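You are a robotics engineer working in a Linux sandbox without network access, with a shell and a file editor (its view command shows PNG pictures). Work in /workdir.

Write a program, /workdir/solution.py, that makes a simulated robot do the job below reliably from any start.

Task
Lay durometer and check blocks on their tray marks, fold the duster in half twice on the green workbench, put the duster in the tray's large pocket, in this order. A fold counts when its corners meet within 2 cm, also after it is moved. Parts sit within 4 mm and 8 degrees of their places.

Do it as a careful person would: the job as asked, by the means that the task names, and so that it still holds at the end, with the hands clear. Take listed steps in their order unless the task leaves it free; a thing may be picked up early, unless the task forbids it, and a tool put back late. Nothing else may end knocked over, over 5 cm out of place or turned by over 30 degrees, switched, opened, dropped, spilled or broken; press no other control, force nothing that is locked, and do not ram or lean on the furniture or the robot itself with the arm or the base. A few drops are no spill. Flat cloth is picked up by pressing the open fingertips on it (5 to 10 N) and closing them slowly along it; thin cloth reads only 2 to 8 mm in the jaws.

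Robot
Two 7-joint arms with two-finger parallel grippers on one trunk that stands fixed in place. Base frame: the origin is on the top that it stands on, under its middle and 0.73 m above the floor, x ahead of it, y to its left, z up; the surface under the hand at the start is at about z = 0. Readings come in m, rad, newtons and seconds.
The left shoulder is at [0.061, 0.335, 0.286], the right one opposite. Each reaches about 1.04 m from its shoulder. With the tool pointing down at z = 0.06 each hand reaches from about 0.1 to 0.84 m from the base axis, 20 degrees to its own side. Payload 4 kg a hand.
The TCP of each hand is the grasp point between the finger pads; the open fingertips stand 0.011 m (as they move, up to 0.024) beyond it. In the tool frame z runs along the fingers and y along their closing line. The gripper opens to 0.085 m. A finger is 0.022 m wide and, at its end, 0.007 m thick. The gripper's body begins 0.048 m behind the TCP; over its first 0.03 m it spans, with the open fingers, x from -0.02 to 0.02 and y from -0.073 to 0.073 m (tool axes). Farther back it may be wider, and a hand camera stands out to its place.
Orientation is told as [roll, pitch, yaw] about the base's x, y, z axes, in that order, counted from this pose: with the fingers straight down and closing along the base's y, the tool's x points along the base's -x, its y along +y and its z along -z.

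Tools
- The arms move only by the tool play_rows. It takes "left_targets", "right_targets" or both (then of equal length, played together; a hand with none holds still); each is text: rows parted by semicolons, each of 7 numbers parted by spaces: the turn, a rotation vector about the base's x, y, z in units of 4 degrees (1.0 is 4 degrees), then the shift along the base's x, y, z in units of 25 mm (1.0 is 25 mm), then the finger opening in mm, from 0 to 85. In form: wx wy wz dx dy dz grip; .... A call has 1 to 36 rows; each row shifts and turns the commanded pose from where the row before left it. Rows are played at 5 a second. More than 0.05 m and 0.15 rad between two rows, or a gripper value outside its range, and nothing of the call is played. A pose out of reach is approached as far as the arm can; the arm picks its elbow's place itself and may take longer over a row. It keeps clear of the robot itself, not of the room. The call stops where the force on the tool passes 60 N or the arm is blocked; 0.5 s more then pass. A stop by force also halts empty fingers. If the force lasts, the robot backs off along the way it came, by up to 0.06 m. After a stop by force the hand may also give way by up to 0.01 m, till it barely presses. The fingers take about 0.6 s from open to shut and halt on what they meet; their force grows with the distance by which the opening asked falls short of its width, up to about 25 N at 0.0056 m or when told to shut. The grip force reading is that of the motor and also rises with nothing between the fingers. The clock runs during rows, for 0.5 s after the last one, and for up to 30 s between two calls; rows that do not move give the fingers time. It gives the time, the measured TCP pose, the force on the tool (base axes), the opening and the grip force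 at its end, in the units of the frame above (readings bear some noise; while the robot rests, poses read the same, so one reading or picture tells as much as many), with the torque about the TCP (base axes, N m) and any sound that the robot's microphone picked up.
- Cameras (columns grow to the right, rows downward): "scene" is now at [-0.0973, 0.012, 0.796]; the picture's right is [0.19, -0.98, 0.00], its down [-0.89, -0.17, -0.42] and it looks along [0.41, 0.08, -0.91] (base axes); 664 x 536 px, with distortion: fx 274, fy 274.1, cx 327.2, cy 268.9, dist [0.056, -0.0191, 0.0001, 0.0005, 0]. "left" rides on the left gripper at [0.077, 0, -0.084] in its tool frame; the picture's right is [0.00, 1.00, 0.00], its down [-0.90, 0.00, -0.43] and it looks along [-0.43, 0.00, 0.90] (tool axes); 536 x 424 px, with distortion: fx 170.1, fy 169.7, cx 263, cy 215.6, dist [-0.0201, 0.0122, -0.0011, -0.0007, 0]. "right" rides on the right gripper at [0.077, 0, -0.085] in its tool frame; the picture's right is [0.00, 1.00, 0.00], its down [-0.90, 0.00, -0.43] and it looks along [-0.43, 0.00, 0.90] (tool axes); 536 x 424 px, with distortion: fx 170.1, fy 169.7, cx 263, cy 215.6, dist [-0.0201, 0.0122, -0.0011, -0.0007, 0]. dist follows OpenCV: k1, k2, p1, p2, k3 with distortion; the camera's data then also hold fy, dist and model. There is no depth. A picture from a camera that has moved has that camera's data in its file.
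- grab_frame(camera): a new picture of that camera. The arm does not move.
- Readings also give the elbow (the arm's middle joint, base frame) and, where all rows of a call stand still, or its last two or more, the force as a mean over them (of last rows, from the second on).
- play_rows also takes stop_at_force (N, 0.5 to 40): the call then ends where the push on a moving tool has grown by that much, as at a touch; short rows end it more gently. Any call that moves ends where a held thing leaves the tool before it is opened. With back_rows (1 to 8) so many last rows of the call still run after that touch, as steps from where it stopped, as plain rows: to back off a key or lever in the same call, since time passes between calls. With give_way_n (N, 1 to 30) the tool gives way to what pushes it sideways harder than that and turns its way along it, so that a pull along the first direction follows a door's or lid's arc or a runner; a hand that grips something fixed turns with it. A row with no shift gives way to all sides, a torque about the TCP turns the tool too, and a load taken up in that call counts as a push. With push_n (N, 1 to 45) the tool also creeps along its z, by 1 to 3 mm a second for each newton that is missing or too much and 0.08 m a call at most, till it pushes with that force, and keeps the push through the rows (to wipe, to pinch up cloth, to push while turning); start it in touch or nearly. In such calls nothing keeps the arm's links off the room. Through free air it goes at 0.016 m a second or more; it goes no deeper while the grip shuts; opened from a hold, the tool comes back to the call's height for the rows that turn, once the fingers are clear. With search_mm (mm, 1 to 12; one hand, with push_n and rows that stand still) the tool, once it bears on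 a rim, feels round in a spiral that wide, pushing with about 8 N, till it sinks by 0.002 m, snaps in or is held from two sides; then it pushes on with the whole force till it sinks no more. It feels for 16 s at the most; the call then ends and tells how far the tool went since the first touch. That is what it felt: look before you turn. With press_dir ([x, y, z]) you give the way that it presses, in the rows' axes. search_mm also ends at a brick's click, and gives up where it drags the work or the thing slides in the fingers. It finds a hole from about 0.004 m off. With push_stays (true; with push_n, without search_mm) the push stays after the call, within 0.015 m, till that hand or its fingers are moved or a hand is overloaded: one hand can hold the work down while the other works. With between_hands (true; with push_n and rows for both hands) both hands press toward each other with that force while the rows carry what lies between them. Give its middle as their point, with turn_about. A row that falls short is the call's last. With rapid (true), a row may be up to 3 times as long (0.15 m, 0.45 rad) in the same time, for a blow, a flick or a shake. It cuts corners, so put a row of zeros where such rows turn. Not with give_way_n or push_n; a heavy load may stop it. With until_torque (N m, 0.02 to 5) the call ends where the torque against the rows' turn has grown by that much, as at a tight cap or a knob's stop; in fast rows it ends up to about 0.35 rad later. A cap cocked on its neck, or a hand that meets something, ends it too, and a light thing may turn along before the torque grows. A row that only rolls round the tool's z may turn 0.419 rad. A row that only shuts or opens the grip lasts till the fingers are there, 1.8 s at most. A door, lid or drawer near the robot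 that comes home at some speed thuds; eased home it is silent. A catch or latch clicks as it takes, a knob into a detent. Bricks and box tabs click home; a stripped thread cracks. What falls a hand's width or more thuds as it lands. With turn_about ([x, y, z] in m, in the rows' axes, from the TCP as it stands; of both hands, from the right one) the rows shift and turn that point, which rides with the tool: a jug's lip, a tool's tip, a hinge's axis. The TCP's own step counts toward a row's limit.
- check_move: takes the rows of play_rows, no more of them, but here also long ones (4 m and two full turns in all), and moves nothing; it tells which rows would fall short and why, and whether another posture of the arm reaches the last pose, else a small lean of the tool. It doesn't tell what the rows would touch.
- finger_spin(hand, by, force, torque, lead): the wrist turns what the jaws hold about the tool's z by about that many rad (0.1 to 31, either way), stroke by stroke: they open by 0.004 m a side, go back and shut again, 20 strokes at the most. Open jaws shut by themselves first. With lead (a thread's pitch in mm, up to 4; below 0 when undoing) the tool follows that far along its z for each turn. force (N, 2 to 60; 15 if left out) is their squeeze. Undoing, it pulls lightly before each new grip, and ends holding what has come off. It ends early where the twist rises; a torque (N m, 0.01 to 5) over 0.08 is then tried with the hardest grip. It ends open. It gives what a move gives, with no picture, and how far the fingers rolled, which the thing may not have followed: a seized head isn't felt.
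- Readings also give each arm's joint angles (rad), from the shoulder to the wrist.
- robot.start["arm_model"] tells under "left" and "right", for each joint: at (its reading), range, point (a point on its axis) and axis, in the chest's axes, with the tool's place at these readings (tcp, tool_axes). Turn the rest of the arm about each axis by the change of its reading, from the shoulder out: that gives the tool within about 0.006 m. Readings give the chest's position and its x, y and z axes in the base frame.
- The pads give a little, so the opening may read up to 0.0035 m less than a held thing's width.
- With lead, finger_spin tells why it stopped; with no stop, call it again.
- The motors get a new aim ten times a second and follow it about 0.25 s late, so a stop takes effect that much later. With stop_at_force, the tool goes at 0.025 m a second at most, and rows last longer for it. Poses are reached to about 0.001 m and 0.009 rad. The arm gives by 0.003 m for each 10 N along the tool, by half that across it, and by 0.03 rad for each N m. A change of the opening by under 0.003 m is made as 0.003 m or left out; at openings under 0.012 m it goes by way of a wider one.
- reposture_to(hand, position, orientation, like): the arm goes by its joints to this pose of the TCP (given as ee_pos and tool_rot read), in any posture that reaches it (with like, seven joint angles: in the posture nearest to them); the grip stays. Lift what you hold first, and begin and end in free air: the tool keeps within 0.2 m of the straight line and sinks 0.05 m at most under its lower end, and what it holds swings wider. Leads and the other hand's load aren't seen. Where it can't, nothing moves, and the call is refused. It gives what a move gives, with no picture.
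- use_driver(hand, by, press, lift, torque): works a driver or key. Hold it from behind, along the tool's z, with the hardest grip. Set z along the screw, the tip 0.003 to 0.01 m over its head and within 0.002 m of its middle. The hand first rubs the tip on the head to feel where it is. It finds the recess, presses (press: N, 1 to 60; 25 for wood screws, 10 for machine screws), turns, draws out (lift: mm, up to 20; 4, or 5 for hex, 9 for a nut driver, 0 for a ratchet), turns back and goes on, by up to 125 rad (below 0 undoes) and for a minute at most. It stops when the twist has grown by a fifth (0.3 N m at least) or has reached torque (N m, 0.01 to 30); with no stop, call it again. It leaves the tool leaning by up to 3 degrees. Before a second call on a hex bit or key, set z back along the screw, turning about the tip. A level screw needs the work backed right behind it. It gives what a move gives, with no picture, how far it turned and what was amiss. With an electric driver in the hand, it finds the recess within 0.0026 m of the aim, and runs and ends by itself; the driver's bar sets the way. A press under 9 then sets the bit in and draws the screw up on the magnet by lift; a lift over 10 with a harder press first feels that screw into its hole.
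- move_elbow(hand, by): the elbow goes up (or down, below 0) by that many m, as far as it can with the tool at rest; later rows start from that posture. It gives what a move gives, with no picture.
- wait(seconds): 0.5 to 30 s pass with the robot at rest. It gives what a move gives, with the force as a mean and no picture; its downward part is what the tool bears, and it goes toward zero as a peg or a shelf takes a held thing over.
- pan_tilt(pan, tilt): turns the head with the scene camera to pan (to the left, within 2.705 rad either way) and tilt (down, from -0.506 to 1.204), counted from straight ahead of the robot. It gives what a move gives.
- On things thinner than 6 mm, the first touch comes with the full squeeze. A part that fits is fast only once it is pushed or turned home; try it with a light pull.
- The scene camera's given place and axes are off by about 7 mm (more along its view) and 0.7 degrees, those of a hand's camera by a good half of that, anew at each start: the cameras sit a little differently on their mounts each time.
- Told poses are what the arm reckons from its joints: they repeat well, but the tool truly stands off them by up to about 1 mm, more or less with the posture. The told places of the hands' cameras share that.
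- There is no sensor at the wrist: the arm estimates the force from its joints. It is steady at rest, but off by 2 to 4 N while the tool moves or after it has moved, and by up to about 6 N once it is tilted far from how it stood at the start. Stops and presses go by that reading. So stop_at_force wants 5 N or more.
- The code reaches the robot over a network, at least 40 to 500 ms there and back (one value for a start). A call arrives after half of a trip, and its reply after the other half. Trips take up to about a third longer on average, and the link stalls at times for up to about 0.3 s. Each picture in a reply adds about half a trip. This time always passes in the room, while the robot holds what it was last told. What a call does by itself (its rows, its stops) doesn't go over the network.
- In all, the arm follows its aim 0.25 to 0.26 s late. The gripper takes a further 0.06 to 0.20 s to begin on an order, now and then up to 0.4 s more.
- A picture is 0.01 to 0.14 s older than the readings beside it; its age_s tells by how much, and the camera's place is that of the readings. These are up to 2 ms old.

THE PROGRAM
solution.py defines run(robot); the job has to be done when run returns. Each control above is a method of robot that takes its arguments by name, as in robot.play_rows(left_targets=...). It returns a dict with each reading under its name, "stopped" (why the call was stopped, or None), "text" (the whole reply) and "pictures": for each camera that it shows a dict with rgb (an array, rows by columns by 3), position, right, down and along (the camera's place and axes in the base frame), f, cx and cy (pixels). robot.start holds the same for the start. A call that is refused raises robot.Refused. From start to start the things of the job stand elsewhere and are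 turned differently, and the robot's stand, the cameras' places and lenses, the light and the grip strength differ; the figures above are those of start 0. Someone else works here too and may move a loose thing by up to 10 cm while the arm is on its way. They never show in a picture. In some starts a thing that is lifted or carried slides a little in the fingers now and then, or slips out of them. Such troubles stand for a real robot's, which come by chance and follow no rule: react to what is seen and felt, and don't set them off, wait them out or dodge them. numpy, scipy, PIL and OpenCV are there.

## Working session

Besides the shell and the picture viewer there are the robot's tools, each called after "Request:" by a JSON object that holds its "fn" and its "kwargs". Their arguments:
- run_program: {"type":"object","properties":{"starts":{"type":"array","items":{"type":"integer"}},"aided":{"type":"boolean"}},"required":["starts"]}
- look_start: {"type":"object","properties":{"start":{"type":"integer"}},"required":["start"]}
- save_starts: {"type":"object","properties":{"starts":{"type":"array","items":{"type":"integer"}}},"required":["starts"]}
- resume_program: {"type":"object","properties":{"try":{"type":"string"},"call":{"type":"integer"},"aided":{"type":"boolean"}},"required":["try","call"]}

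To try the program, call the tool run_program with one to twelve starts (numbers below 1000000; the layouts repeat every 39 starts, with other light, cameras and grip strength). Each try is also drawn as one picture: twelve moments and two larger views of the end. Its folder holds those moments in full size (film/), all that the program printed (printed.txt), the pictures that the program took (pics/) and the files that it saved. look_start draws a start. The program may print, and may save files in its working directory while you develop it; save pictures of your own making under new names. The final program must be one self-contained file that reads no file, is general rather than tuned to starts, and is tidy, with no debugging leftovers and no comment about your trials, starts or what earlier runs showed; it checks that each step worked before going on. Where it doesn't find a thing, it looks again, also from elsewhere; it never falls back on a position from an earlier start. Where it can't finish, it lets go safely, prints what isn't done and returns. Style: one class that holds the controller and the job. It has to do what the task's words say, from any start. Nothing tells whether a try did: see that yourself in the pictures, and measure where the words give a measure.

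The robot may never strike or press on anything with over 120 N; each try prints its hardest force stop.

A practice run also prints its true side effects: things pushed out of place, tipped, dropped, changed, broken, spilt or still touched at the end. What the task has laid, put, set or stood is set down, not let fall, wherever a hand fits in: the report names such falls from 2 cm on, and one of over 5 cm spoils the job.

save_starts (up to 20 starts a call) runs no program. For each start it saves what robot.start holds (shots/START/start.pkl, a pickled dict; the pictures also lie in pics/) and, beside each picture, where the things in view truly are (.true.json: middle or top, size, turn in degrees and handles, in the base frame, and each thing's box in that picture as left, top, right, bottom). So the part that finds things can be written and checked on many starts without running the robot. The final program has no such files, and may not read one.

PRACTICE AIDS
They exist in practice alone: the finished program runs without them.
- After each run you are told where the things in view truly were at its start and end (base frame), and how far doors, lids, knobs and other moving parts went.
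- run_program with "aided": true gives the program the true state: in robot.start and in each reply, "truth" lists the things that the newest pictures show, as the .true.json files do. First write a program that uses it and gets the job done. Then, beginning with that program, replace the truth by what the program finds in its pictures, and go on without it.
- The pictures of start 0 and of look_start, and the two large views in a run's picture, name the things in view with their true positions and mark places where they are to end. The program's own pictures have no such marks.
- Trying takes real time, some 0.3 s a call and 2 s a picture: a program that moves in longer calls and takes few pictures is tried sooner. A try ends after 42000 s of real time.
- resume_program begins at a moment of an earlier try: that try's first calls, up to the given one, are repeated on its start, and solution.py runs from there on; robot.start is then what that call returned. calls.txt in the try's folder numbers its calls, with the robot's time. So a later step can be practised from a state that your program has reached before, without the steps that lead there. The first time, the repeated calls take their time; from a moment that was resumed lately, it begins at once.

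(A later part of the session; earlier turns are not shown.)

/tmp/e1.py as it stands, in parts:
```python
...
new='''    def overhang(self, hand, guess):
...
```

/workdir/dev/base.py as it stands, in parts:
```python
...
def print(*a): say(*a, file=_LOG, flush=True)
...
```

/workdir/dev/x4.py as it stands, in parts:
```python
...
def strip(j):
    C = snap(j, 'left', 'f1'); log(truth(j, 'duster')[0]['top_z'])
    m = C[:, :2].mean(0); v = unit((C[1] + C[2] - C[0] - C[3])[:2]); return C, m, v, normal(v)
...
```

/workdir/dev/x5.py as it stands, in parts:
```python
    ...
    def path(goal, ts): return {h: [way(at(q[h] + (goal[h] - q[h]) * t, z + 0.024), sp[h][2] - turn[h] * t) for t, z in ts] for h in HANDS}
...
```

Request:
{"fn": "run_program", "kwargs": {"starts": [4021,4027,4034,4037,4039,4041,4043,4045,4047,4049,4051,4053], "aided": false}}

```text
start 4021: the program ran to its end; ended at 435 s after 227 calls; force stops 0; side effects: none; picture: runs/075_start4021/film.png
truly, at the start (base frame, m): dial durometer middle [0.403, -0.268, 0.012], turned 8.0 degrees; check block middle [0.3, -0.376, 0.01], turned -178.0 degrees; check block middle [0.396, -0.467, 0.01], turned -98.0 degrees; check block middle [0.167, -0.357, 0.01], turned 100.0 degrees; duster middle [0.303, -0.104, 0.02], its own corners [[0.389, -0.113, 0.023], [0.359, -0.02, 0.017], [0.257, 0.027, 0.002], [0.288, -0.201, 0.001]], 32% lying open; green workbench top [0.17, -0.017, 0.0], turned 90.0 degrees; tray's large pocket top [0.267, 0.245, 0.008], turned 90.0 degrees; wooden kit tray middle [0.31, 0.245, 0.015], turned 90.0 degrees
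truly, at the end (base frame, m): dial durometer middle [0.418, 0.189, 0.023], turned 90.0 degrees; check block middle [0.417, 0.264, 0.021], turned 90.0 degrees; check block middle [0.417, 0.304, 0.021], turned 90.0 degrees; check block middle [0.417, 0.341, 0.021], turned 90.0 degrees; duster middle [0.269, 0.243, 0.013], its own corners [[0.339, 0.327, 0.009], [0.343, 0.326, 0.009], [0.341, 0.326, 0.01], [0.341, 0.321, 0.011]], 26% lying open; green workbench top [0.17, -0.017, 0.0], turned 90.0 degrees; tray's large pocket top [0.267, 0.245, 0.008], turned 90.0 degrees; wooden kit tray middle [0.31, 0.245, 0.015], turned 90.0 degrees
truly, parts that move: stapler arm turns from 0 (shut) to 9 (open) degrees: -0 at the start, -0 to -0 on the way, -0 at the end

start 4027: the program ran to its end; ended at 526 s after 254 calls; force stops 0; side effects: none; picture: runs/075_start4027/film.png
truly, at the start (base frame, m): dial durometer middle [0.272, -0.349, 0.012], turned -77.0 degrees; check block middle [0.361, -0.084, 0.01], turned -68.0 degrees; check block middle [0.205, -0.192, 0.01], turned 179.0 degrees; check block middle [0.203, -0.296, 0.01], turned 102.0 degrees; duster middle [0.311, 0.037, 0.023], its own corners [[0.407, 0.022, 0.001], [0.296, 0.108, 0.001], [0.245, 0.137, 0.007], [0.34, -0.046, 0.001]], 27% lying open; green workbench top [0.17, 0.133, 0.0], turned 90.0 degrees; tray's large pocket top [0.267, 0.395, 0.008], turned 90.0 degrees; wooden kit tray middle [0.31, 0.395, 0.015], turned 90.0 degrees
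truly, at the end (base frame, m): dial durometer middle [0.418, 0.34, 0.023], turned 89.0 degrees; check block middle [0.417, 0.416, 0.021], turned 90.0 degrees; check block middle [0.418, 0.453, 0.021], turned 90.0 degrees; check block middle [0.417, 0.491, 0.021], turned 90.0 degrees; duster middle [0.269, 0.396, 0.011], its own corners [[0.346, 0.476, 0.009], [0.348, 0.474, 0.009], [0.345, 0.463, 0.02], [0.347, 0.476, 0.01]], 25% lying open; green workbench top [0.17, 0.133, 0.0], turned 90.0 degrees; tray's large pocket top [0.267, 0.395, 0.008], turned 90.0 degrees; wooden kit tray middle [0.31, 0.395, 0.015], turned 90.0 degrees
yellow: it does not go into its recess
duster: it is not in the fingers

start 4034: the program ran to its end; ended at 819 s after 378 calls; force stops 0; side effects: none; picture: runs/075_start4034/film.png
truly, at the start (base frame, m): dial durometer middle [0.463, -0.251, 0.012], turned 47.0 degrees; check block middle [0.517, -0.344, 0.01], turned 123.0 degrees; check block middle [0.292, -0.38, 0.01], turned 60.0 degrees; check block middle [0.508, -0.102, 0.01], turned -38.0 degrees; duster middle [0.309, 0.024, 0.023], its own corners [[0.399, 0.01, 0.016], [0.309, 0.097, 0.001], [0.349, 0.107, 0.034], [0.309, -0.085, 0.001]], 20% lying open; green workbench top [0.27, 0.133, 0.0], turned 90.0 degrees; tray's large pocket top [0.367, 0.395, 0.008], turned 90.0 degrees; wooden kit tray middle [0.41, 0.395, 0.015], turned 90.0 degrees
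truly, at the end (base frame, m): dial durometer middle [0.518, 0.339, 0.023], turned 89.0 degrees; check block middle [0.517, 0.414, 0.021], turned 90.0 degrees; check block middle [0.517, 0.454, 0.021], turned 90.0 degrees; check block middle [0.517, 0.491, 0.021], turned 90.0 degrees; duster middle [0.369, 0.392, 0.011], its own corners [[0.445, 0.469, 0.017], [0.448, 0.467, 0.018], [0.447, 0.469, 0.009], [0.443, 0.466, 0.018]], 27% lying open; green workbench top [0.27, 0.133, 0.0], turned 90.0 degrees; tray's large pocket top [0.367, 0.395, 0.008], turned 90.0 degrees; wooden kit tray middle [0.41, 0.395, 0.015], turned 90.0 degrees
truly, parts that move: stapler arm turns from 0 (shut) to 9 (open) degrees: -0 at the start, -0 to -0 on the way, -0 at the end
duster: its corners do not meet
duster: it does not lie still
duster: its lower corners do not lie flat

start 4037: the program ran to its end; ended at 523 s after 250 calls; force stops 1, the hardest at 74 N; side effects: none; picture: runs/075_start4037/film.png
truly, at the start (base frame, m): dial durometer middle [0.474, -0.214, 0.012], turned 73.0 degrees; check block middle [0.433, -0.378, 0.01], turned 65.0 degrees; check block middle [0.369, -0.187, 0.01], turned -65.0 degrees; check block middle [0.503, -0.341, 0.01], turned -62.0 degrees; duster middle [0.253, -0.005, 0.022], its own corners [[0.336, -0.011, 0.025], [0.258, 0.085, 0.001], [0.28, 0.043, 0.064], [0.234, -0.109, 0.002]], 25% lying open; green workbench top [0.22, 0.133, 0.0], turned 90.0 degrees; tray's large pocket top [0.317, 0.395, 0.008], turned 90.0 degrees; wooden kit tray middle [0.36, 0.395, 0.015], turned 90.0 degrees
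truly, at the end (base frame, m): dial durometer middle [0.467, 0.34, 0.023], turned 89.0 degrees; check block middle [0.467, 0.416, 0.021], turned 89.0 degrees; check block middle [0.466, 0.453, 0.021], turned 90.0 degrees; check block middle [0.466, 0.491, 0.021], turned 90.0 degrees; duster middle [0.316, 0.394, 0.011], its own corners [[0.392, 0.472, 0.017], [0.395, 0.473, 0.015], [0.391, 0.473, 0.009], [0.394, 0.471, 0.009]], 25% lying open; green workbench top [0.22, 0.133, 0.0], turned 90.0 degrees; tray's large pocket top [0.317, 0.395, 0.008], turned 90.0 degrees; wooden kit tray middle [0.36, 0.395, 0.015], turned 90.0 degrees
truly, parts that move: stapler arm turns from 0 (shut) to 9 (open) degrees: -0 at the start, -0 to -0 on the way, -0 at the end
duster: it does not lie still

start 4039: the program ran to its end; ended at 725 s after 316 calls; force stops 0; side effects: none; picture: runs/075_start4039/film.png
truly, at the start (base frame, m): dial durometer middle [0.363, -0.257, 0.012], turned -106.0 degrees; check block middle [0.501, -0.231, 0.01], turned -127.0 degrees; check block middle [0.466, -0.361, 0.01], turned 92.0 degrees; check block middle [0.568, -0.164, 0.01], turned -93.0 degrees; duster middle [0.365, 0.011, 0.019], its own corners [[0.409, -0.087, 0.014], [0.421, 0.081, 0.001], [0.403, 0.13, 0.005], [0.281, -0.081, 0.001]], 31% lying open; green workbench top [0.27, 0.083, 0.0], turned 90.0 degrees; tray's large pocket top [0.367, 0.345, 0.008], turned 90.0 degrees; wooden kit tray middle [0.41, 0.345, 0.015], turned 90.0 degrees
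truly, at the end (base frame, m): dial durometer middle [0.518, 0.289, 0.023], turned 91.0 degrees; check block middle [0.517, 0.365, 0.021], turned 90.0 degrees; check block middle [0.517, 0.404, 0.021], turned 89.0 degrees; check block middle [0.517, 0.442, 0.021], turned 90.0 degrees; duster middle [0.371, 0.342, 0.012], its own corners [[0.445, 0.421, 0.021], [0.446, 0.42, 0.02], [0.447, 0.421, 0.01], [0.452, 0.42, 0.01]], 25% lying open; green workbench top [0.27, 0.083, 0.0], turned 90.0 degrees; tray's large pocket top [0.367, 0.345, 0.008], turned 90.0 degrees; wooden kit tray middle [0.41, 0.345, 0.015], turned 90.0 degrees
truly, parts that move: stapler arm turns from 0 (shut) to 9 (open) degrees: -0 at the start, -0 to -0 on the way, -0 at the end
duster: it is not in the fingers
duster: its lower corners do not lie flat

start 4041: the program ran to its end; ended at 661 s after 366 calls; force stops 0; side effects: none; picture: runs/075_start4041/film.png
truly, at the start (base frame, m): dial durometer middle [0.429, -0.205, 0.012], turned -94.0 degrees; check block middle [0.314, -0.225, 0.01], turned 171.0 degrees; check block middle [0.313, -0.337, 0.01], turned 148.0 degrees; check block middle [0.381, -0.436, 0.01], turned -130.0 degrees; duster middle [0.322, -0.079, 0.021], its own corners [[0.415, -0.088, 0.017], [0.322, -0.018, 0.001], [0.331, 0.013, 0.021], [0.301, -0.183, 0.001]], 22% lying open; green workbench top [0.17, 0.033, 0.0], turned 90.0 degrees; tray's large pocket top [0.267, 0.295, 0.008], turned 90.0 degrees; wooden kit tray middle [0.31, 0.295, 0.015], turned 90.0 degrees
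truly, at the end (base frame, m): dial durometer middle [0.418, 0.239, 0.023], turned 90.0 degrees; check block middle [0.417, 0.316, 0.021], turned 90.0 degrees; check block middle [0.417, 0.354, 0.021], turned 90.0 degrees; check block middle [0.417, 0.392, 0.021], turned 90.0 degrees; duster middle [0.268, 0.295, 0.012], its own corners [[0.345, 0.374, 0.01], [0.347, 0.371, 0.009], [0.343, 0.37, 0.011], [0.349, 0.372, 0.01]], 26% lying open; green workbench top [0.17, 0.033, 0.0], turned 90.0 degrees; tray's large pocket top [0.267, 0.295, 0.008], turned 90.0 degrees; wooden kit tray middle [0.31, 0.295, 0.015], turned 90.0 degrees
durometer: it is not in the fingers
red: the fingers missed it
red: it is not in the fingers
red: it is not in the fingers
blue: it does not go into its recess

start 4043: the program ran to its end; ended at 456 s after 240 calls; force stops 0; side effects: none; picture: runs/075_start4043/film.png
truly, at the start (base frame, m): dial durometer middle [0.496, -0.171, 0.012], turned 88.0 degrees; check block middle [0.238, -0.311, 0.01], turned -66.0 degrees; check block middle [0.423, -0.234, 0.01], turned 178.0 degrees; check block middle [0.146, -0.289, 0.01], turned 139.0 degrees; duster middle [0.324, -0.036, 0.02], its own corners [[0.407, -0.076, 0.001], [0.372, 0.033, 0.009], [0.336, 0.021, 0.015], [0.232, -0.116, 0.001]], 27% lying open; green workbench top [0.22, 0.033, 0.0], turned 90.0 degrees; tray's large pocket top [0.317, 0.295, 0.008], turned 90.0 degrees; wooden kit tray middle [0.36, 0.295, 0.015], turned 90.0 degrees
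truly, at the end (base frame, m): dial durometer middle [0.467, 0.24, 0.023], turned 89.0 degrees; check block middle [0.468, 0.315, 0.021], turned 90.0 degrees; check block middle [0.467, 0.352, 0.021], turned 91.0 degrees; check block middle [0.467, 0.391, 0.021], turned 90.0 degrees; duster middle [0.316, 0.293, 0.011], its own corners [[0.392, 0.373, 0.011], [0.396, 0.373, 0.009], [0.392, 0.374, 0.009], [0.393, 0.375, 0.01]], 26% lying open; green workbench top [0.22, 0.033, 0.0], turned 90.0 degrees; tray's large pocket top [0.317, 0.295, 0.008], turned 90.0 degrees; wooden kit tray middle [0.36, 0.295, 0.015], turned 90.0 degrees
truly, parts that move: stapler arm turns from 0 (shut) to 9 (open) degrees: -0 at the start, -0 to -0 on the way, -0 at the end
yellow: it is not in the fingers
blue: the hand does not get to it
blue: the hand does not get to it
duster: its corners were not caught

start 4045: the program ran to its end; ended at 453 s after 238 calls; force stops 0; side effects: none; picture: runs/075_start4045/film.png
truly, at the start (base frame, m): dial durometer middle [0.379, -0.421, 0.012], turned 175.0 degrees; check block middle [0.201, -0.264, 0.01], turned 73.0 degrees; check block middle [0.437, -0.166, 0.01], turned -42.0 degrees; check block middle [0.476, -0.237, 0.01], turned -41.0 degrees; duster middle [0.415, -0.084, 0.022], its own corners [[0.496, -0.103, 0.02], [0.462, 0.004, 0.022], [0.422, 0.008, 0.005], [0.393, -0.199, 0.001]], 26% lying open; green workbench top [0.27, 0.083, 0.0], turned 90.0 degrees; tray's large pocket top [0.367, 0.345, 0.008], turned 90.0 degrees; wooden kit tray middle [0.41, 0.345, 0.015], turned 90.0 degrees
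truly, at the end (base frame, m): dial durometer middle [0.518, 0.29, 0.023], turned 89.0 degrees; check block middle [0.518, 0.365, 0.021], turned 90.0 degrees; check block middle [0.518, 0.402, 0.021], turned 90.0 degrees; check block middle [0.517, 0.442, 0.021], turned 90.0 degrees; duster middle [0.37, 0.344, 0.013], its own corners [[0.44, 0.424, 0.009], [0.438, 0.425, 0.01], [0.439, 0.426, 0.01], [0.437, 0.423, 0.023]], 26% lying open; green workbench top [0.27, 0.083, 0.0], turned 90.0 degrees; tray's large pocket top [0.367, 0.345, 0.008], turned 90.0 degrees; wooden kit tray middle [0.41, 0.345, 0.015], turned 90.0 degrees
truly, parts that move: stapler arm turns from 0 (shut) to 9 (open) degrees: -0 at the start, -0 to -0 on the way, -0 at the end
durometer: the fingers missed it
red: it does not go into its recess

start 4047: the program ran to its end; ended at 518 s after 222 calls; force stops 0; side effects: none; picture: runs/075_start4047/film.png
truly, at the start (base frame, m): dial durometer middle [0.415, -0.38, 0.012], turned -83.0 degrees; check block middle [0.562, -0.306, 0.01], turned -12.0 degrees; check block middle [0.226, -0.22, 0.01], turned 86.0 degrees; check block middle [0.19, -0.428, 0.01], turned -117.0 degrees; duster middle [0.37, 0.05, 0.019], its own corners [[0.47, 0.062, 0.018], [0.359, 0.123, 0.001], [0.366, 0.153, 0.011], [0.391, -0.056, 0.001]], 26% lying open; green workbench top [0.27, 0.083, 0.0], turned 90.0 degrees; tray's large pocket top [0.367, 0.345, 0.008], turned 90.0 degrees; wooden kit tray middle [0.41, 0.345, 0.015], turned 90.0 degrees
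truly, at the end (base frame, m): dial durometer middle [0.518, 0.291, 0.023], turned 91.0 degrees; check block middle [0.518, 0.365, 0.021], turned 89.0 degrees; check block middle [0.518, 0.403, 0.021], turned 90.0 degrees; check block middle [0.517, 0.441, 0.021], turned 91.0 degrees; duster middle [0.371, 0.343, 0.012], its own corners [[0.443, 0.421, 0.019], [0.45, 0.421, 0.009], [0.446, 0.423, 0.009], [0.433, 0.41, 0.011]], 25% lying open; green workbench top [0.27, 0.083, 0.0], turned 90.0 degrees; tray's large pocket top [0.367, 0.345, 0.008], turned 90.0 degrees; wooden kit tray middle [0.41, 0.345, 0.015], turned 90.0 degrees
truly, parts that move: stapler arm turns from 0 (shut) to 9 (open) degrees: -0 at the start, -0 to -0 on the way, -0 at the end

start 4049: the program ran to its end; ended at 834 s after 360 calls; force stops 0; side effects: none; picture: runs/075_start4049/film.png
truly, at the start (base frame, m): dial durometer middle [0.462, -0.359, 0.012], turned -179.0 degrees; check block middle [0.401, -0.236, 0.01], turned -151.0 degrees; check block middle [0.204, -0.247, 0.01], turned -9.0 degrees; check block middle [0.447, -0.16, 0.01], turned -158.0 degrees; duster middle [0.38, 0.074, 0.022], its own corners [[0.466, 0.052, 0.003], [0.364, 0.162, 0.001], [0.385, 0.146, 0.03], [0.396, -0.044, 0.001]], 24% lying open; green workbench top [0.22, 0.133, 0.0], turned 90.0 degrees; tray's large pocket top [0.317, 0.395, 0.008], turned 90.0 degrees; wooden kit tray middle [0.36, 0.395, 0.015], turned 90.0 degrees
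truly, at the end (base frame, m): dial durometer middle [0.468, 0.34, 0.023], turned 89.0 degrees; check block middle [0.466, 0.414, 0.021], turned 90.0 degrees; check block middle [0.467, 0.453, 0.021], turned 89.0 degrees; check block middle [0.467, 0.491, 0.021], turned 90.0 degrees; duster middle [0.32, 0.39, 0.011], its own corners [[0.403, 0.464, 0.012], [0.401, 0.462, 0.009], [0.392, 0.471, 0.021], [0.392, 0.471, 0.013]], 26% lying open; green workbench top [0.22, 0.133, 0.0], turned 90.0 degrees; tray's large pocket top [0.317, 0.395, 0.008], turned 90.0 degrees; wooden kit tray middle [0.36, 0.395, 0.015], turned 90.0 degrees
truly, parts that move: stapler arm turns from 0 (shut) to 9 (open) degrees: -0 at the start, -0 to -0 on the way, -0 at the end
durometer: it is not in the fingers
yellow: it does not go into its recess
red: it is not in the fingers
duster: no other corner shows
duster: no other corner shows
duster: its lower corners do not lie flat
duster: its corners were not caught

start 4051: the program ran to its end; ended at 556 s after 257 calls; force stops 0; side effects: none; picture: runs/075_start4051/film.png
truly, at the start (base frame, m): dial durometer middle [0.363, -0.175, 0.012], turned -42.0 degrees; check block middle [0.464, -0.078, 0.01], turned 19.0 degrees; check block middle [0.467, -0.205, 0.01], turned 10.0 degrees; check block middle [0.41, -0.374, 0.01], turned -117.0 degrees; duster middle [0.378, 0.036, 0.02], its own corners [[0.461, 0.028, 0.007], [0.358, 0.103, 0.001], [0.391, 0.101, 0.043], [0.385, -0.098, 0.001]], 25% lying open; green workbench top [0.22, 0.132, 0.0], turned 90.0 degrees; tray's large pocket top [0.317, 0.395, 0.008], turned 90.0 degrees; wooden kit tray middle [0.36, 0.395, 0.015], turned 90.0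 degrees
truly, at the end (base frame, m): dial durometer middle [0.468, 0.34, 0.023], turned 89.0 degrees; check block middle [0.467, 0.416, 0.021], turned 90.0 degrees; check block middle [0.467, 0.453, 0.021], turned 90.0 degrees; check block middle [0.468, 0.49, 0.021], turned 90.0 degrees; duster middle [0.32, 0.393, 0.012], its own corners [[0.394, 0.474, 0.016], [0.394, 0.472, 0.01], [0.394, 0.474, 0.009], [0.392, 0.472, 0.017]], 25% lying open; green workbench top [0.22, 0.132, 0.0], turned 90.0 degrees; tray's large pocket top [0.317, 0.395, 0.008], turned 90.0 degrees; wooden kit tray middle [0.36, 0.395, 0.015], turned 90.0 degrees
red: it does not go into its recess
duster: its lower corners do not lie flat

start 4053: the program ran to its end; ended at 951 s after 415 calls; force stops 0; side effects: none; picture: runs/075_start4053/film.png
truly, at the start (base frame, m): dial durometer middle [0.44, -0.649, 0.012], turned -4.0 degrees; check block middle [0.185, -0.476, 0.01], turned -151.0 degrees; check block middle [0.47, -0.423, 0.01], turned -166.0 degrees; check block middle [0.394, -0.47, 0.01], turned -53.0 degrees; duster middle [0.351, -0.303, 0.02], its own corners [[0.441, -0.325, 0.016], [0.369, -0.231, 0.001], [0.379, -0.225, 0.001], [0.301, -0.401, 0.001]], 24% lying open; green workbench top [0.22, -0.167, 0.0], turned 90.0 degrees; tray's large pocket top [0.317, 0.095, 0.008], turned 90.0 degrees; wooden kit tray middle [0.36, 0.095, 0.015], turned 90.0 degrees
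truly, at the end (base frame, m): dial durometer middle [0.468, 0.04, 0.023], turned 90.0 degrees; check block middle [0.467, 0.117, 0.021], turned 90.0 degrees; check block middle [0.468, 0.153, 0.021], turned 90.0 degrees; check block middle [0.467, 0.192, 0.021], turned 90.0 degrees; duster middle [0.325, 0.095, 0.015], its own corners [[0.392, 0.176, 0.01], [0.386, 0.176, 0.016], [0.393, 0.179, 0.018], [0.389, 0.172, 0.028]], 23% lying open; green workbench top [0.22, -0.167, 0.0], turned 90.0 degrees; tray's large pocket top [0.317, 0.096, 0.008], turned 90.0 degrees; wooden kit tray middle [0.36, 0.096, 0.015], turned 90.0 degrees
truly, parts that move: stapler arm turns from 0 (shut) to 9 (open) degrees: -0 at the start, -0 to -0 on the way, -0 at the end
duster: it is not in the fingers
duster: its corners do not meet
duster: it does not draw out
duster: its corners were not caught
```

```bash
cd /workdir; cat src/[a-y]_*.py | diff - solution.py && echo same; ls runs | grep 075; ls runs/075_start4021
cat > /tmp/ev.py <<'E'
import numpy as np, itertools
D={
4021:([.31,.245],[[.418,.189,90],[.417,.264,90],[.417,.304,90],[.417,.341,90]],[[0.339, 0.327, 0.009], [0.343, 0.326, 0.009], [0.341, 0.326, 0.01], [0.341, 0.321, 0.011]]),
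4027:([.31,.395],[[.418,.34,89],[.417,.416,90],[.418,.453,90],[.417,.491,90]],[[0.346, 0.476, 0.009], [0.348, 0.474, 0.009], [0.345, 0.463, 0.02], [0.347, 0.476, 0.01]]),
4034:([.41,.395],[[.518,.339,89],[.517,.414,90],[.517,.454,90],[.517,.491,90]],[[0.445, 0.469, 0.017], [0.448, 0.467, 0.018], [0.447, 0.469, 0.009], [0.443, 0.466, 0.018]]),
4037:([.36,.395],[[.467,.34,89],[.467,.416,89],[.466,.453,90],[.466,.491,90]],[[0.392, 0.472, 0.017], [0.395, 0.473, 0.015], [0.391, 0.473, 0.009], [0.394, 0.471, 0.009]]),
4039:([.41,.345],[[.518,.289,91],[.517,.365,90],[.517,.404,89],[.517,.442,90]],[[0.445, 0.421, 0.021], [0.446, 0.42, 0.02], [0.447, 0.421, 0.01], [0.452, 0.42, 0.01]]),
4041:([.31,.295],[[.418,.239,90],[.417,.316,90],[.417,.354,90],[.417,.392,90]],[[0.345, 0.374, 0.01], [0.347, 0.371, 0.009], [0.343, 0.37, 0.011], [0.349, 0.372, 0.01]]),
4043:([.36,.295],[[.467,.24,89],[.468,.315,90],[.467,.352,91],[.467,.391,90]],[[0.392, 0.373, 0.011], [0.396, 0.373, 0.009], [0.392, 0.374, 0.009], [0.393, 0.375, 0.01]]),
4045:([.41,.345],[[.518,.29,89],[.518,.365,90],[.518,.402,90],[.517,.442,90]],[[0.44, 0.424, 0.009], [0.438, 0.425, 0.01], [0.439, 0.426, 0.01], [0.437, 0.423, 0.023]]),
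4047:([.41,.345],[[.518,.291,91],[.518,.365,89],[.518,.403,90],[.517,.441,91]],[[0.443, 0.421, 0.019], [0.45, 0.421, 0.009], [0.446, 0.423, 0.009], [0.433, 0.41, 0.011]]),
4049:([.36,.395],[[.468,.34,89],[.466,.414,90],[.467,.453,89],[.467,.491,90]],[[0.403, 0.464, 0.012], [0.401, 0.462, 0.009], [0.392, 0.471, 0.021], [0.392, 0.471, 0.013]]),
4051:([.36,.395],[[.468,.34,89],[.467,.416,90],[.467,.453,90],[.468,.49,90]],[[0.394, 0.474, 0.016], [0.394, 0.472, 0.01], [0.394, 0.474, 0.009], [0.392, 0.472, 0.017]]),
4053:([.36,.095],[[.468,.04,90],[.467,.117,90],[.468,.153,90],[.467,.192,90]],[[0.392, 0.176, 0.01], [0.386, 0.176, 0.016], [0.393, 0.179, 0.018], [0.389, 0.172, 0.028]]),
}
off=[(.107,-.055),(.107,.020),(.107,.0585),(.107,.097)]
for k,(t,p,c) in D.items():
    c=np.array(c); 
    d=sorted([np.linalg.norm(a-b)*1e3 for a,b in itertools.combinations(c,2)])
    dxy=max(np.linalg.norm((a-b)[:2])*1e3 for a,b in itertools.combinations(c,2))
    e=[np.hypot(q[0]-t[0]-o[0],q[1]-t[1]-o[1])*1e3 for q,o in zip(p,off)]
    print(k,'corners 3D',np.round(d,1),'xy',round(dxy,1),'parts',np.round(e,1))
E
python /tmp/ev.py
```

```text
same
075_start4021
075_start4027
075_start4034
075_start4037
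075_start4039
075_start4041
075_start4043
075_start4045
075_start4047
075_start4049
075_start4051
075_start4053
calls.txt
film
film.png
pics
printed.txt
solution.py
4021 corners 3D [2.2 2.4 4.1 5.1 5.7 6.6] xy 6.3 parts [1.4 1.  0.5 1. ]
4027 corners 3D [ 1.4  2.4  2.8 15.8 16.5 17.1] xy 13.2 parts [1.  1.  1.1 1. ]
4034 corners 3D [ 3.7  3.7  5.1  8.2  9.3 10.3] xy 5.1 parts [1.4 1.  0.5 1. ]
4037 corners 3D [3.6 3.7 6.4 7.2 8.1 8.3] xy 4.0 parts [0.  1.  1.1 1.4]
4039 corners 3D [ 1.7  5.1 10.1 11.2 11.7 13.1] xy 7.1 parts [1.4 0.  0.5 0. ]
4041 corners 3D [2.4 3.7 4.5 4.6 4.6 6.4] xy 6.3 parts [1.4 1.  0.5 0. ]
4043 corners 3D [1.7 2.2 2.4 3.7 4.1 4.5] xy 4.1 parts [0.  1.  1.5 1. ]
4045 corners 3D [ 1.4  2.4  2.4 13.2 13.5 14.4] xy 3.6 parts [1.  1.  1.8 0. ]
4047 corners 3D [ 4.5 10.6 12.2 16.9 18.5 20.3] xy 20.2 parts [1.4 1.  1.1 1. ]
4049 corners 3D [ 4.1  8.  13.1 13.3 15.8 17.5] xy 13.0 parts [1.  1.4 0.5 1. ]
4051 corners 3D [2.2 3.  6.3 7.  7.3 8.5] xy 2.8 parts [1.  1.  0.5 2.2]
4053 corners 3D [ 7.9  8.5  8.6 12.8 13.  18.7] xy 8.1 parts [1.  2.  1.1 0. ]
```

```bash
cd /workdir; for d in runs/075_*; do echo "== $d"; cat $d/printed.txt; done; grep -n -i "force\|stop" runs/075_start4037/calls.txt | grep -i "passed\|74\|over" | head
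```

```text
== runs/075_start4021
== runs/075_start4027
yellow: it does not go into its recess
duster: it is not in the fingers
== runs/075_start4034
duster: its corners do not meet
duster: it does not lie still
duster: its lower corners do not lie flat
== runs/075_start4037
duster: it does not lie still
== runs/075_start4039
duster: it is not in the fingers
duster: its lower corners do not lie flat
== runs/075_start4041
durometer: it is not in the fingers
red: the fingers missed it
red: it is not in the fingers
red: it is not in the fingers
blue: it does not go into its recess
== runs/075_start4043
yellow: it is not in the fingers
blue: the hand does not get to it
blue: the hand does not get to it
duster: its corners were not caught
== runs/075_start4045
durometer: the fingers missed it
red: it does not go into its recess
== runs/075_start4047
== runs/075_start4049
durometer: it is not in the fingers
yellow: it does not go into its recess
red: it is not in the fingers
duster: no other corner shows
duster: no other corner shows
duster: its lower corners do not lie flat
duster: its corners were not caught
== runs/075_start4051
red: it does not go into its recess
duster: its lower corners do not lie flat
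== runs/075_start4053
duster: it is not in the fingers
duster: its corners do not meet
duster: it does not draw out
duster: its corners were not caught
```

```bash
cd /workdir; python - <<'E'
from PIL import Image
import glob
fs=sorted(glob.glob('runs/075_*/film.png'))
print(Image.open(fs[0]).size)
E
ls runs/075_start4021/film; head -5 runs/075_start4037/calls.txt | cut -c1-250; grep -n -i "stopped\|blocked\|60 N\|thud" runs/075_start4037/calls.txt | cut -c1-260 | head -40; echo; grep -c -i "thud" runs/075_*/calls.txt; grep -c -i "left the\|leaves\|slip" runs/075_*/calls.txt
```

```text
(1280, 1000)
00_0s.png
01_22s.png
02_54s.png
03_71s.png
04_102s.png
05_125s.png
06_160s.png
07_200s.png
08_232s.png
09_283s.png
10_352s.png
11_435s.png
1 4.8 s play_rows
2 5.0 s grab_frame
3 7.9 s play_rows
4 8.1 s grab_frame
5 11.0 s play_rows

runs/075_start4021/calls.txt:0
runs/075_start4027/calls.txt:0
runs/075_start4034/calls.txt:0
runs/075_start4037/calls.txt:0
runs/075_start4039/calls.txt:0
runs/075_start4041/calls.txt:0
runs/075_start4043/calls.txt:0
runs/075_start4045/calls.txt:0
runs/075_start4047/calls.txt:0
runs/075_start4049/calls.txt:0
runs/075_start4051/calls.txt:0
runs/075_start4053/calls.txt:0
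runs/075_start4021/calls.txt:0
runs/075_start4027/calls.txt:0
runs/075_start4034/calls.txt:0
runs/075_start4037/calls.txt:0
runs/075_start4039/calls.txt:0
runs/075_start4041/calls.txt:0
runs/075_start4043/calls.txt:0
runs/075_start4045/calls.txt:0
runs/075_start4047/calls.txt:0
runs/075_start4049/calls.txt:0
runs/075_start4051/calls.txt:0
runs/075_start4053/calls.txt:0
```

View /workdir/runs/075_start4047/film.png

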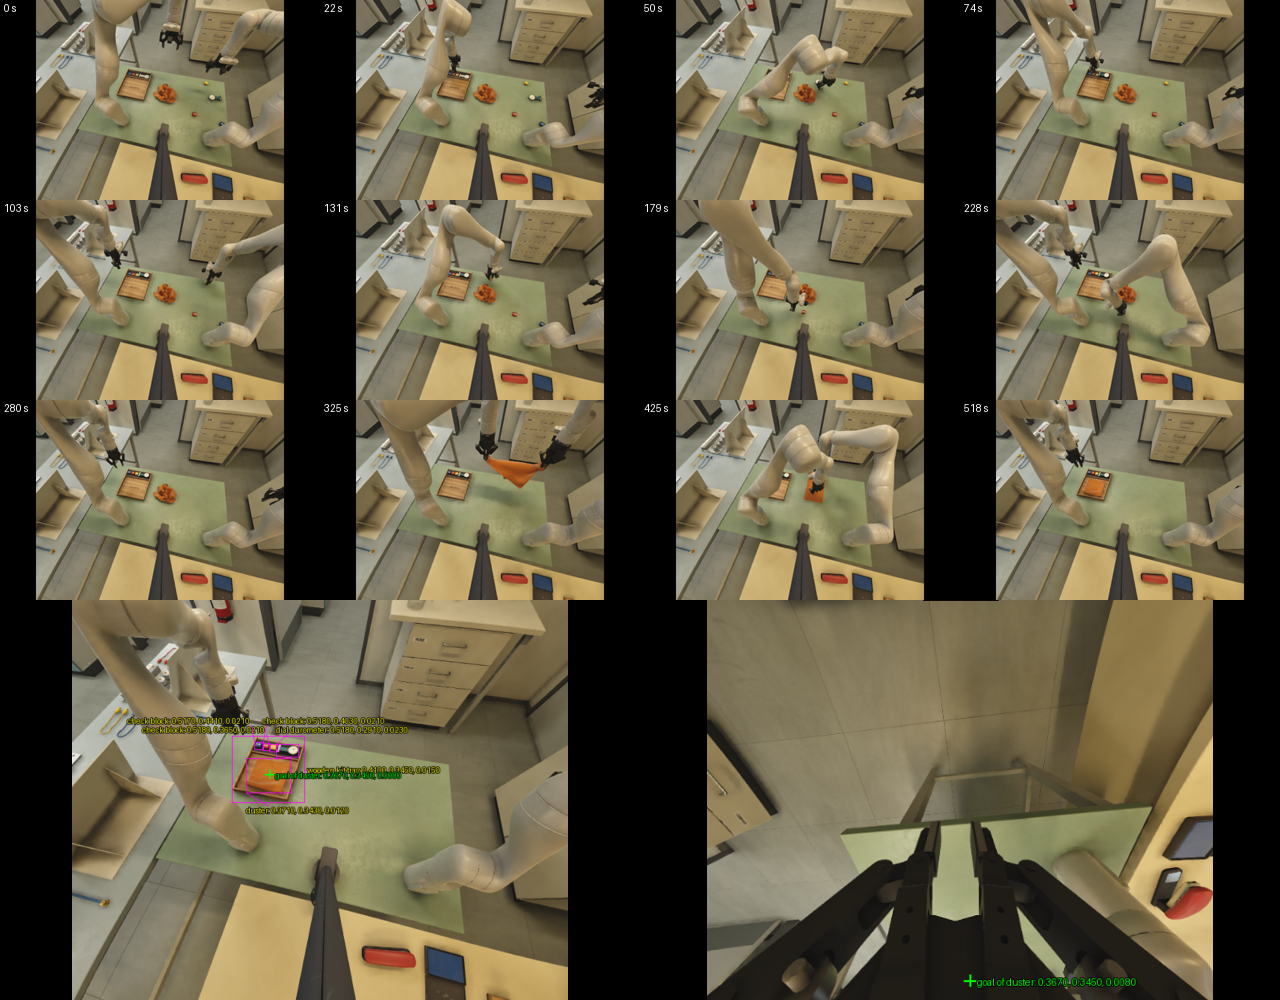

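```bash
cd /workdir; python - <<'E'
from PIL import Image, ImageDraw
import glob,os,re
ds=sorted(glob.glob('runs/075_*'))
W,H=400,330
M=Image.new('RGB',(4*W,3*H))
for i,d in enumerate(ds):
    ps=sorted(glob.glob(d+'/pics/*_left.png'),key=lambda p:int(re.match(r'(\d+)',os.path.basename(p)).group(1)))
    print(d,[os.path.basename(p) for p in ps[-2:]],open(d+'/calls.txt').read().strip().split('\n')[-1])
    im=Image.open(ps[-1]).convert('RGB').crop((118,40,418,288)).resize((W,H),Image.LANCZOS)
    ImageDraw.Draw(im).text((4,4),d[-4:],fill=(255,255,0))
    M.paste(im,((i%4)*W,(i//4)*H))
M.save('v/final075.png')
E
for d in runs/075_*; do cmp $d/solution.py solution.py; done; awk '{print $4}' runs/075_start4037/calls.txt | sort | uniq -c; awk 'NF>4' runs/075_start4037/calls.txt | head -30
```

```text
runs/075_start4021 ['249_left.png', '262_left.png'] 227 435.1 s play_rows
runs/075_start4027 ['280_left.png', '292_left.png'] 254 526.3 s play_rows
runs/075_start4034 ['413_left.png', '424_left.png'] 378 818.9 s play_rows
runs/075_start4037 ['277_left.png', '288_left.png'] 250 523.0 s play_rows
runs/075_start4039 ['350_left.png', '361_left.png'] 316 725.1 s play_rows
runs/075_start4041 ['396_left.png', '408_left.png'] 366 661.2 s play_rows
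runs/075_start4043 ['263_left.png', '275_left.png'] 240 456.1 s play_rows
runs/075_start4045 ['263_left.png', '273_left.png'] 238 453.3 s play_rows
runs/075_start4047 ['249_left.png', '260_left.png'] 222 517.5 s play_rows
runs/075_start4049 ['395_left.png', '405_left.png'] 360 833.3 s play_rows
runs/075_start4051 ['284_left.png', '295_left.png'] 257 556.0 s play_rows
runs/075_start4053 ['450_left.png', '459_left.png'] 415 950.6 s play_rows
     75 grab_frame
    173 play_rows
      2 reposture_to
```

View /workdir/v/final075.png

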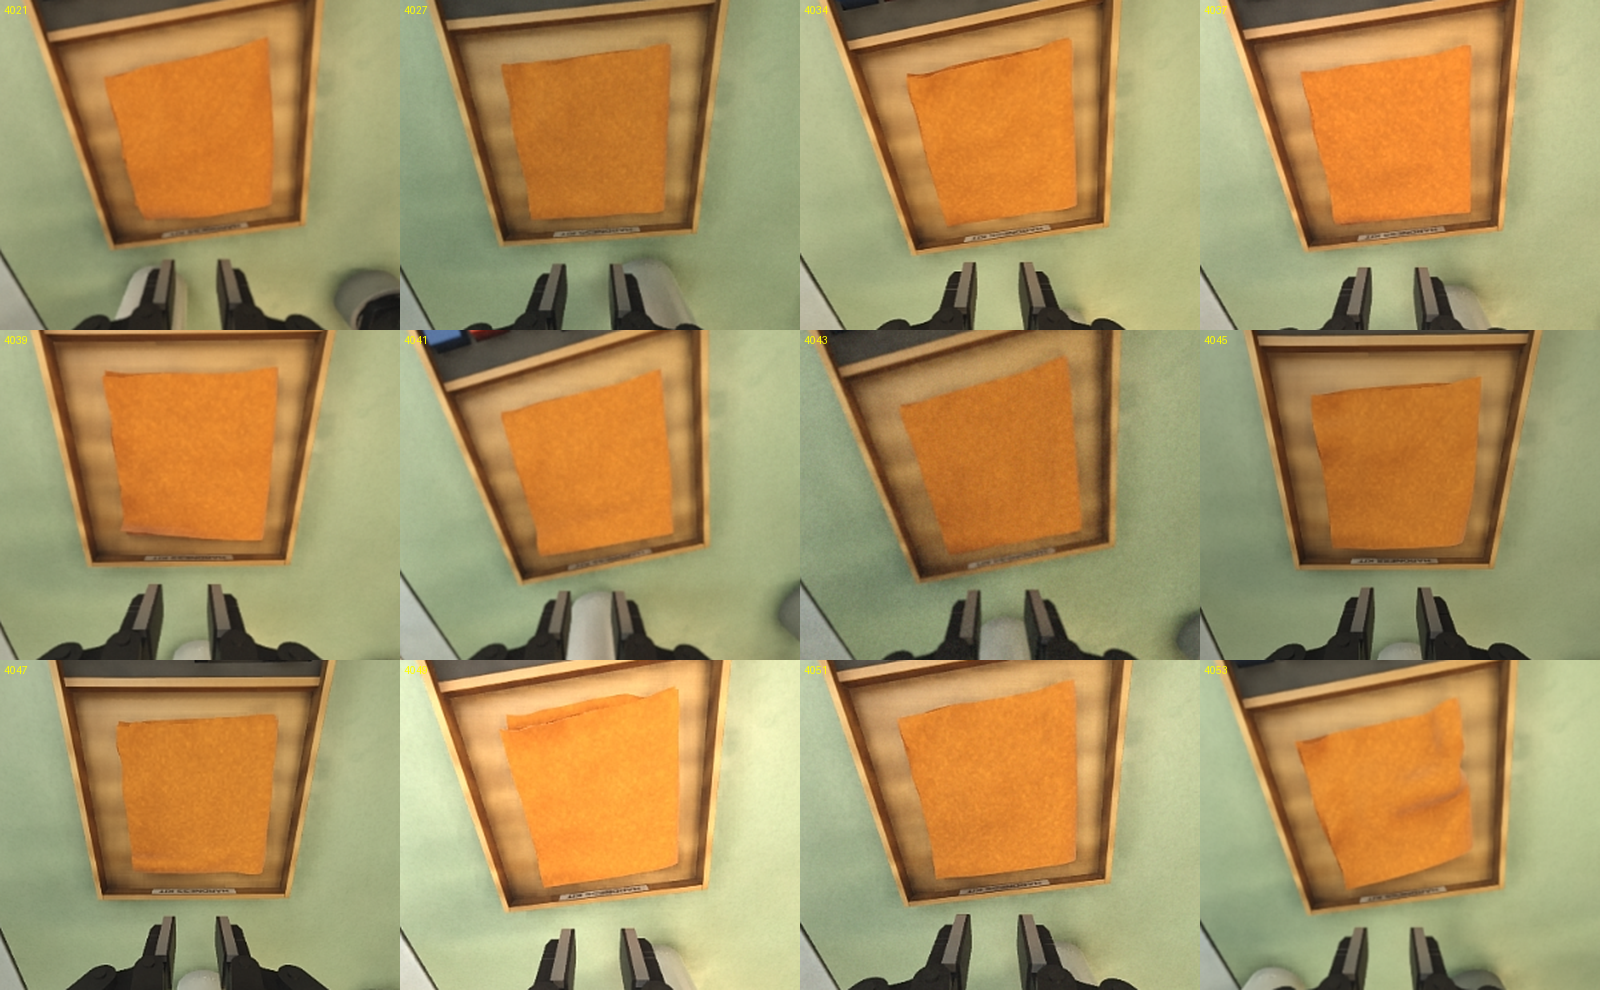

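```bash
cd /workdir; grep -n -B9 -A1 "not in the fingers" solution.py | cut -c1-150; rm -rf __pycache__
```

```text
995-        return hold, grasp.final and hold.shape is SHAPES[name]
996-
997-    def holds(self, hold):
998-        if hold.shape is ASKEW[hold.name]:
999-            return self.width(hold.hand) > 0.015
1000-        return abs(self.width(hold.hand) - hold.width) < 0.004
1001-
1002-    def check_hold(self, hold):
1003-        if not self.holds(hold):
1004:            raise Setback("it is not in the fingers")
1005-
--
1288-        """Closes the pressing fingers, so that a pleat rises between them."""
1289-        self.move({hand: [self.jaws(hand, pinch, opening, heights[hand]) for opening in np.linspace(pinch.opening, 14, 8)]
1290-                   + [self.jaws(hand, pinch, 0, heights[hand] + 0.001)] for hand, pinch in pinches.items()}, pressing=True, hold=2)
1291-
1292-    def has_cloth(self, hand, thickness=ONE_LAYER):
1293-        return self.grip[hand] == 0 and self.width(hand) > thickness
1294-
1295-    def check_cloth(self, *hands):
1296-        if not all(self.has_cloth(hand) for hand in hands):
1297:            raise Setback("it is not in the fingers")
1298-
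```

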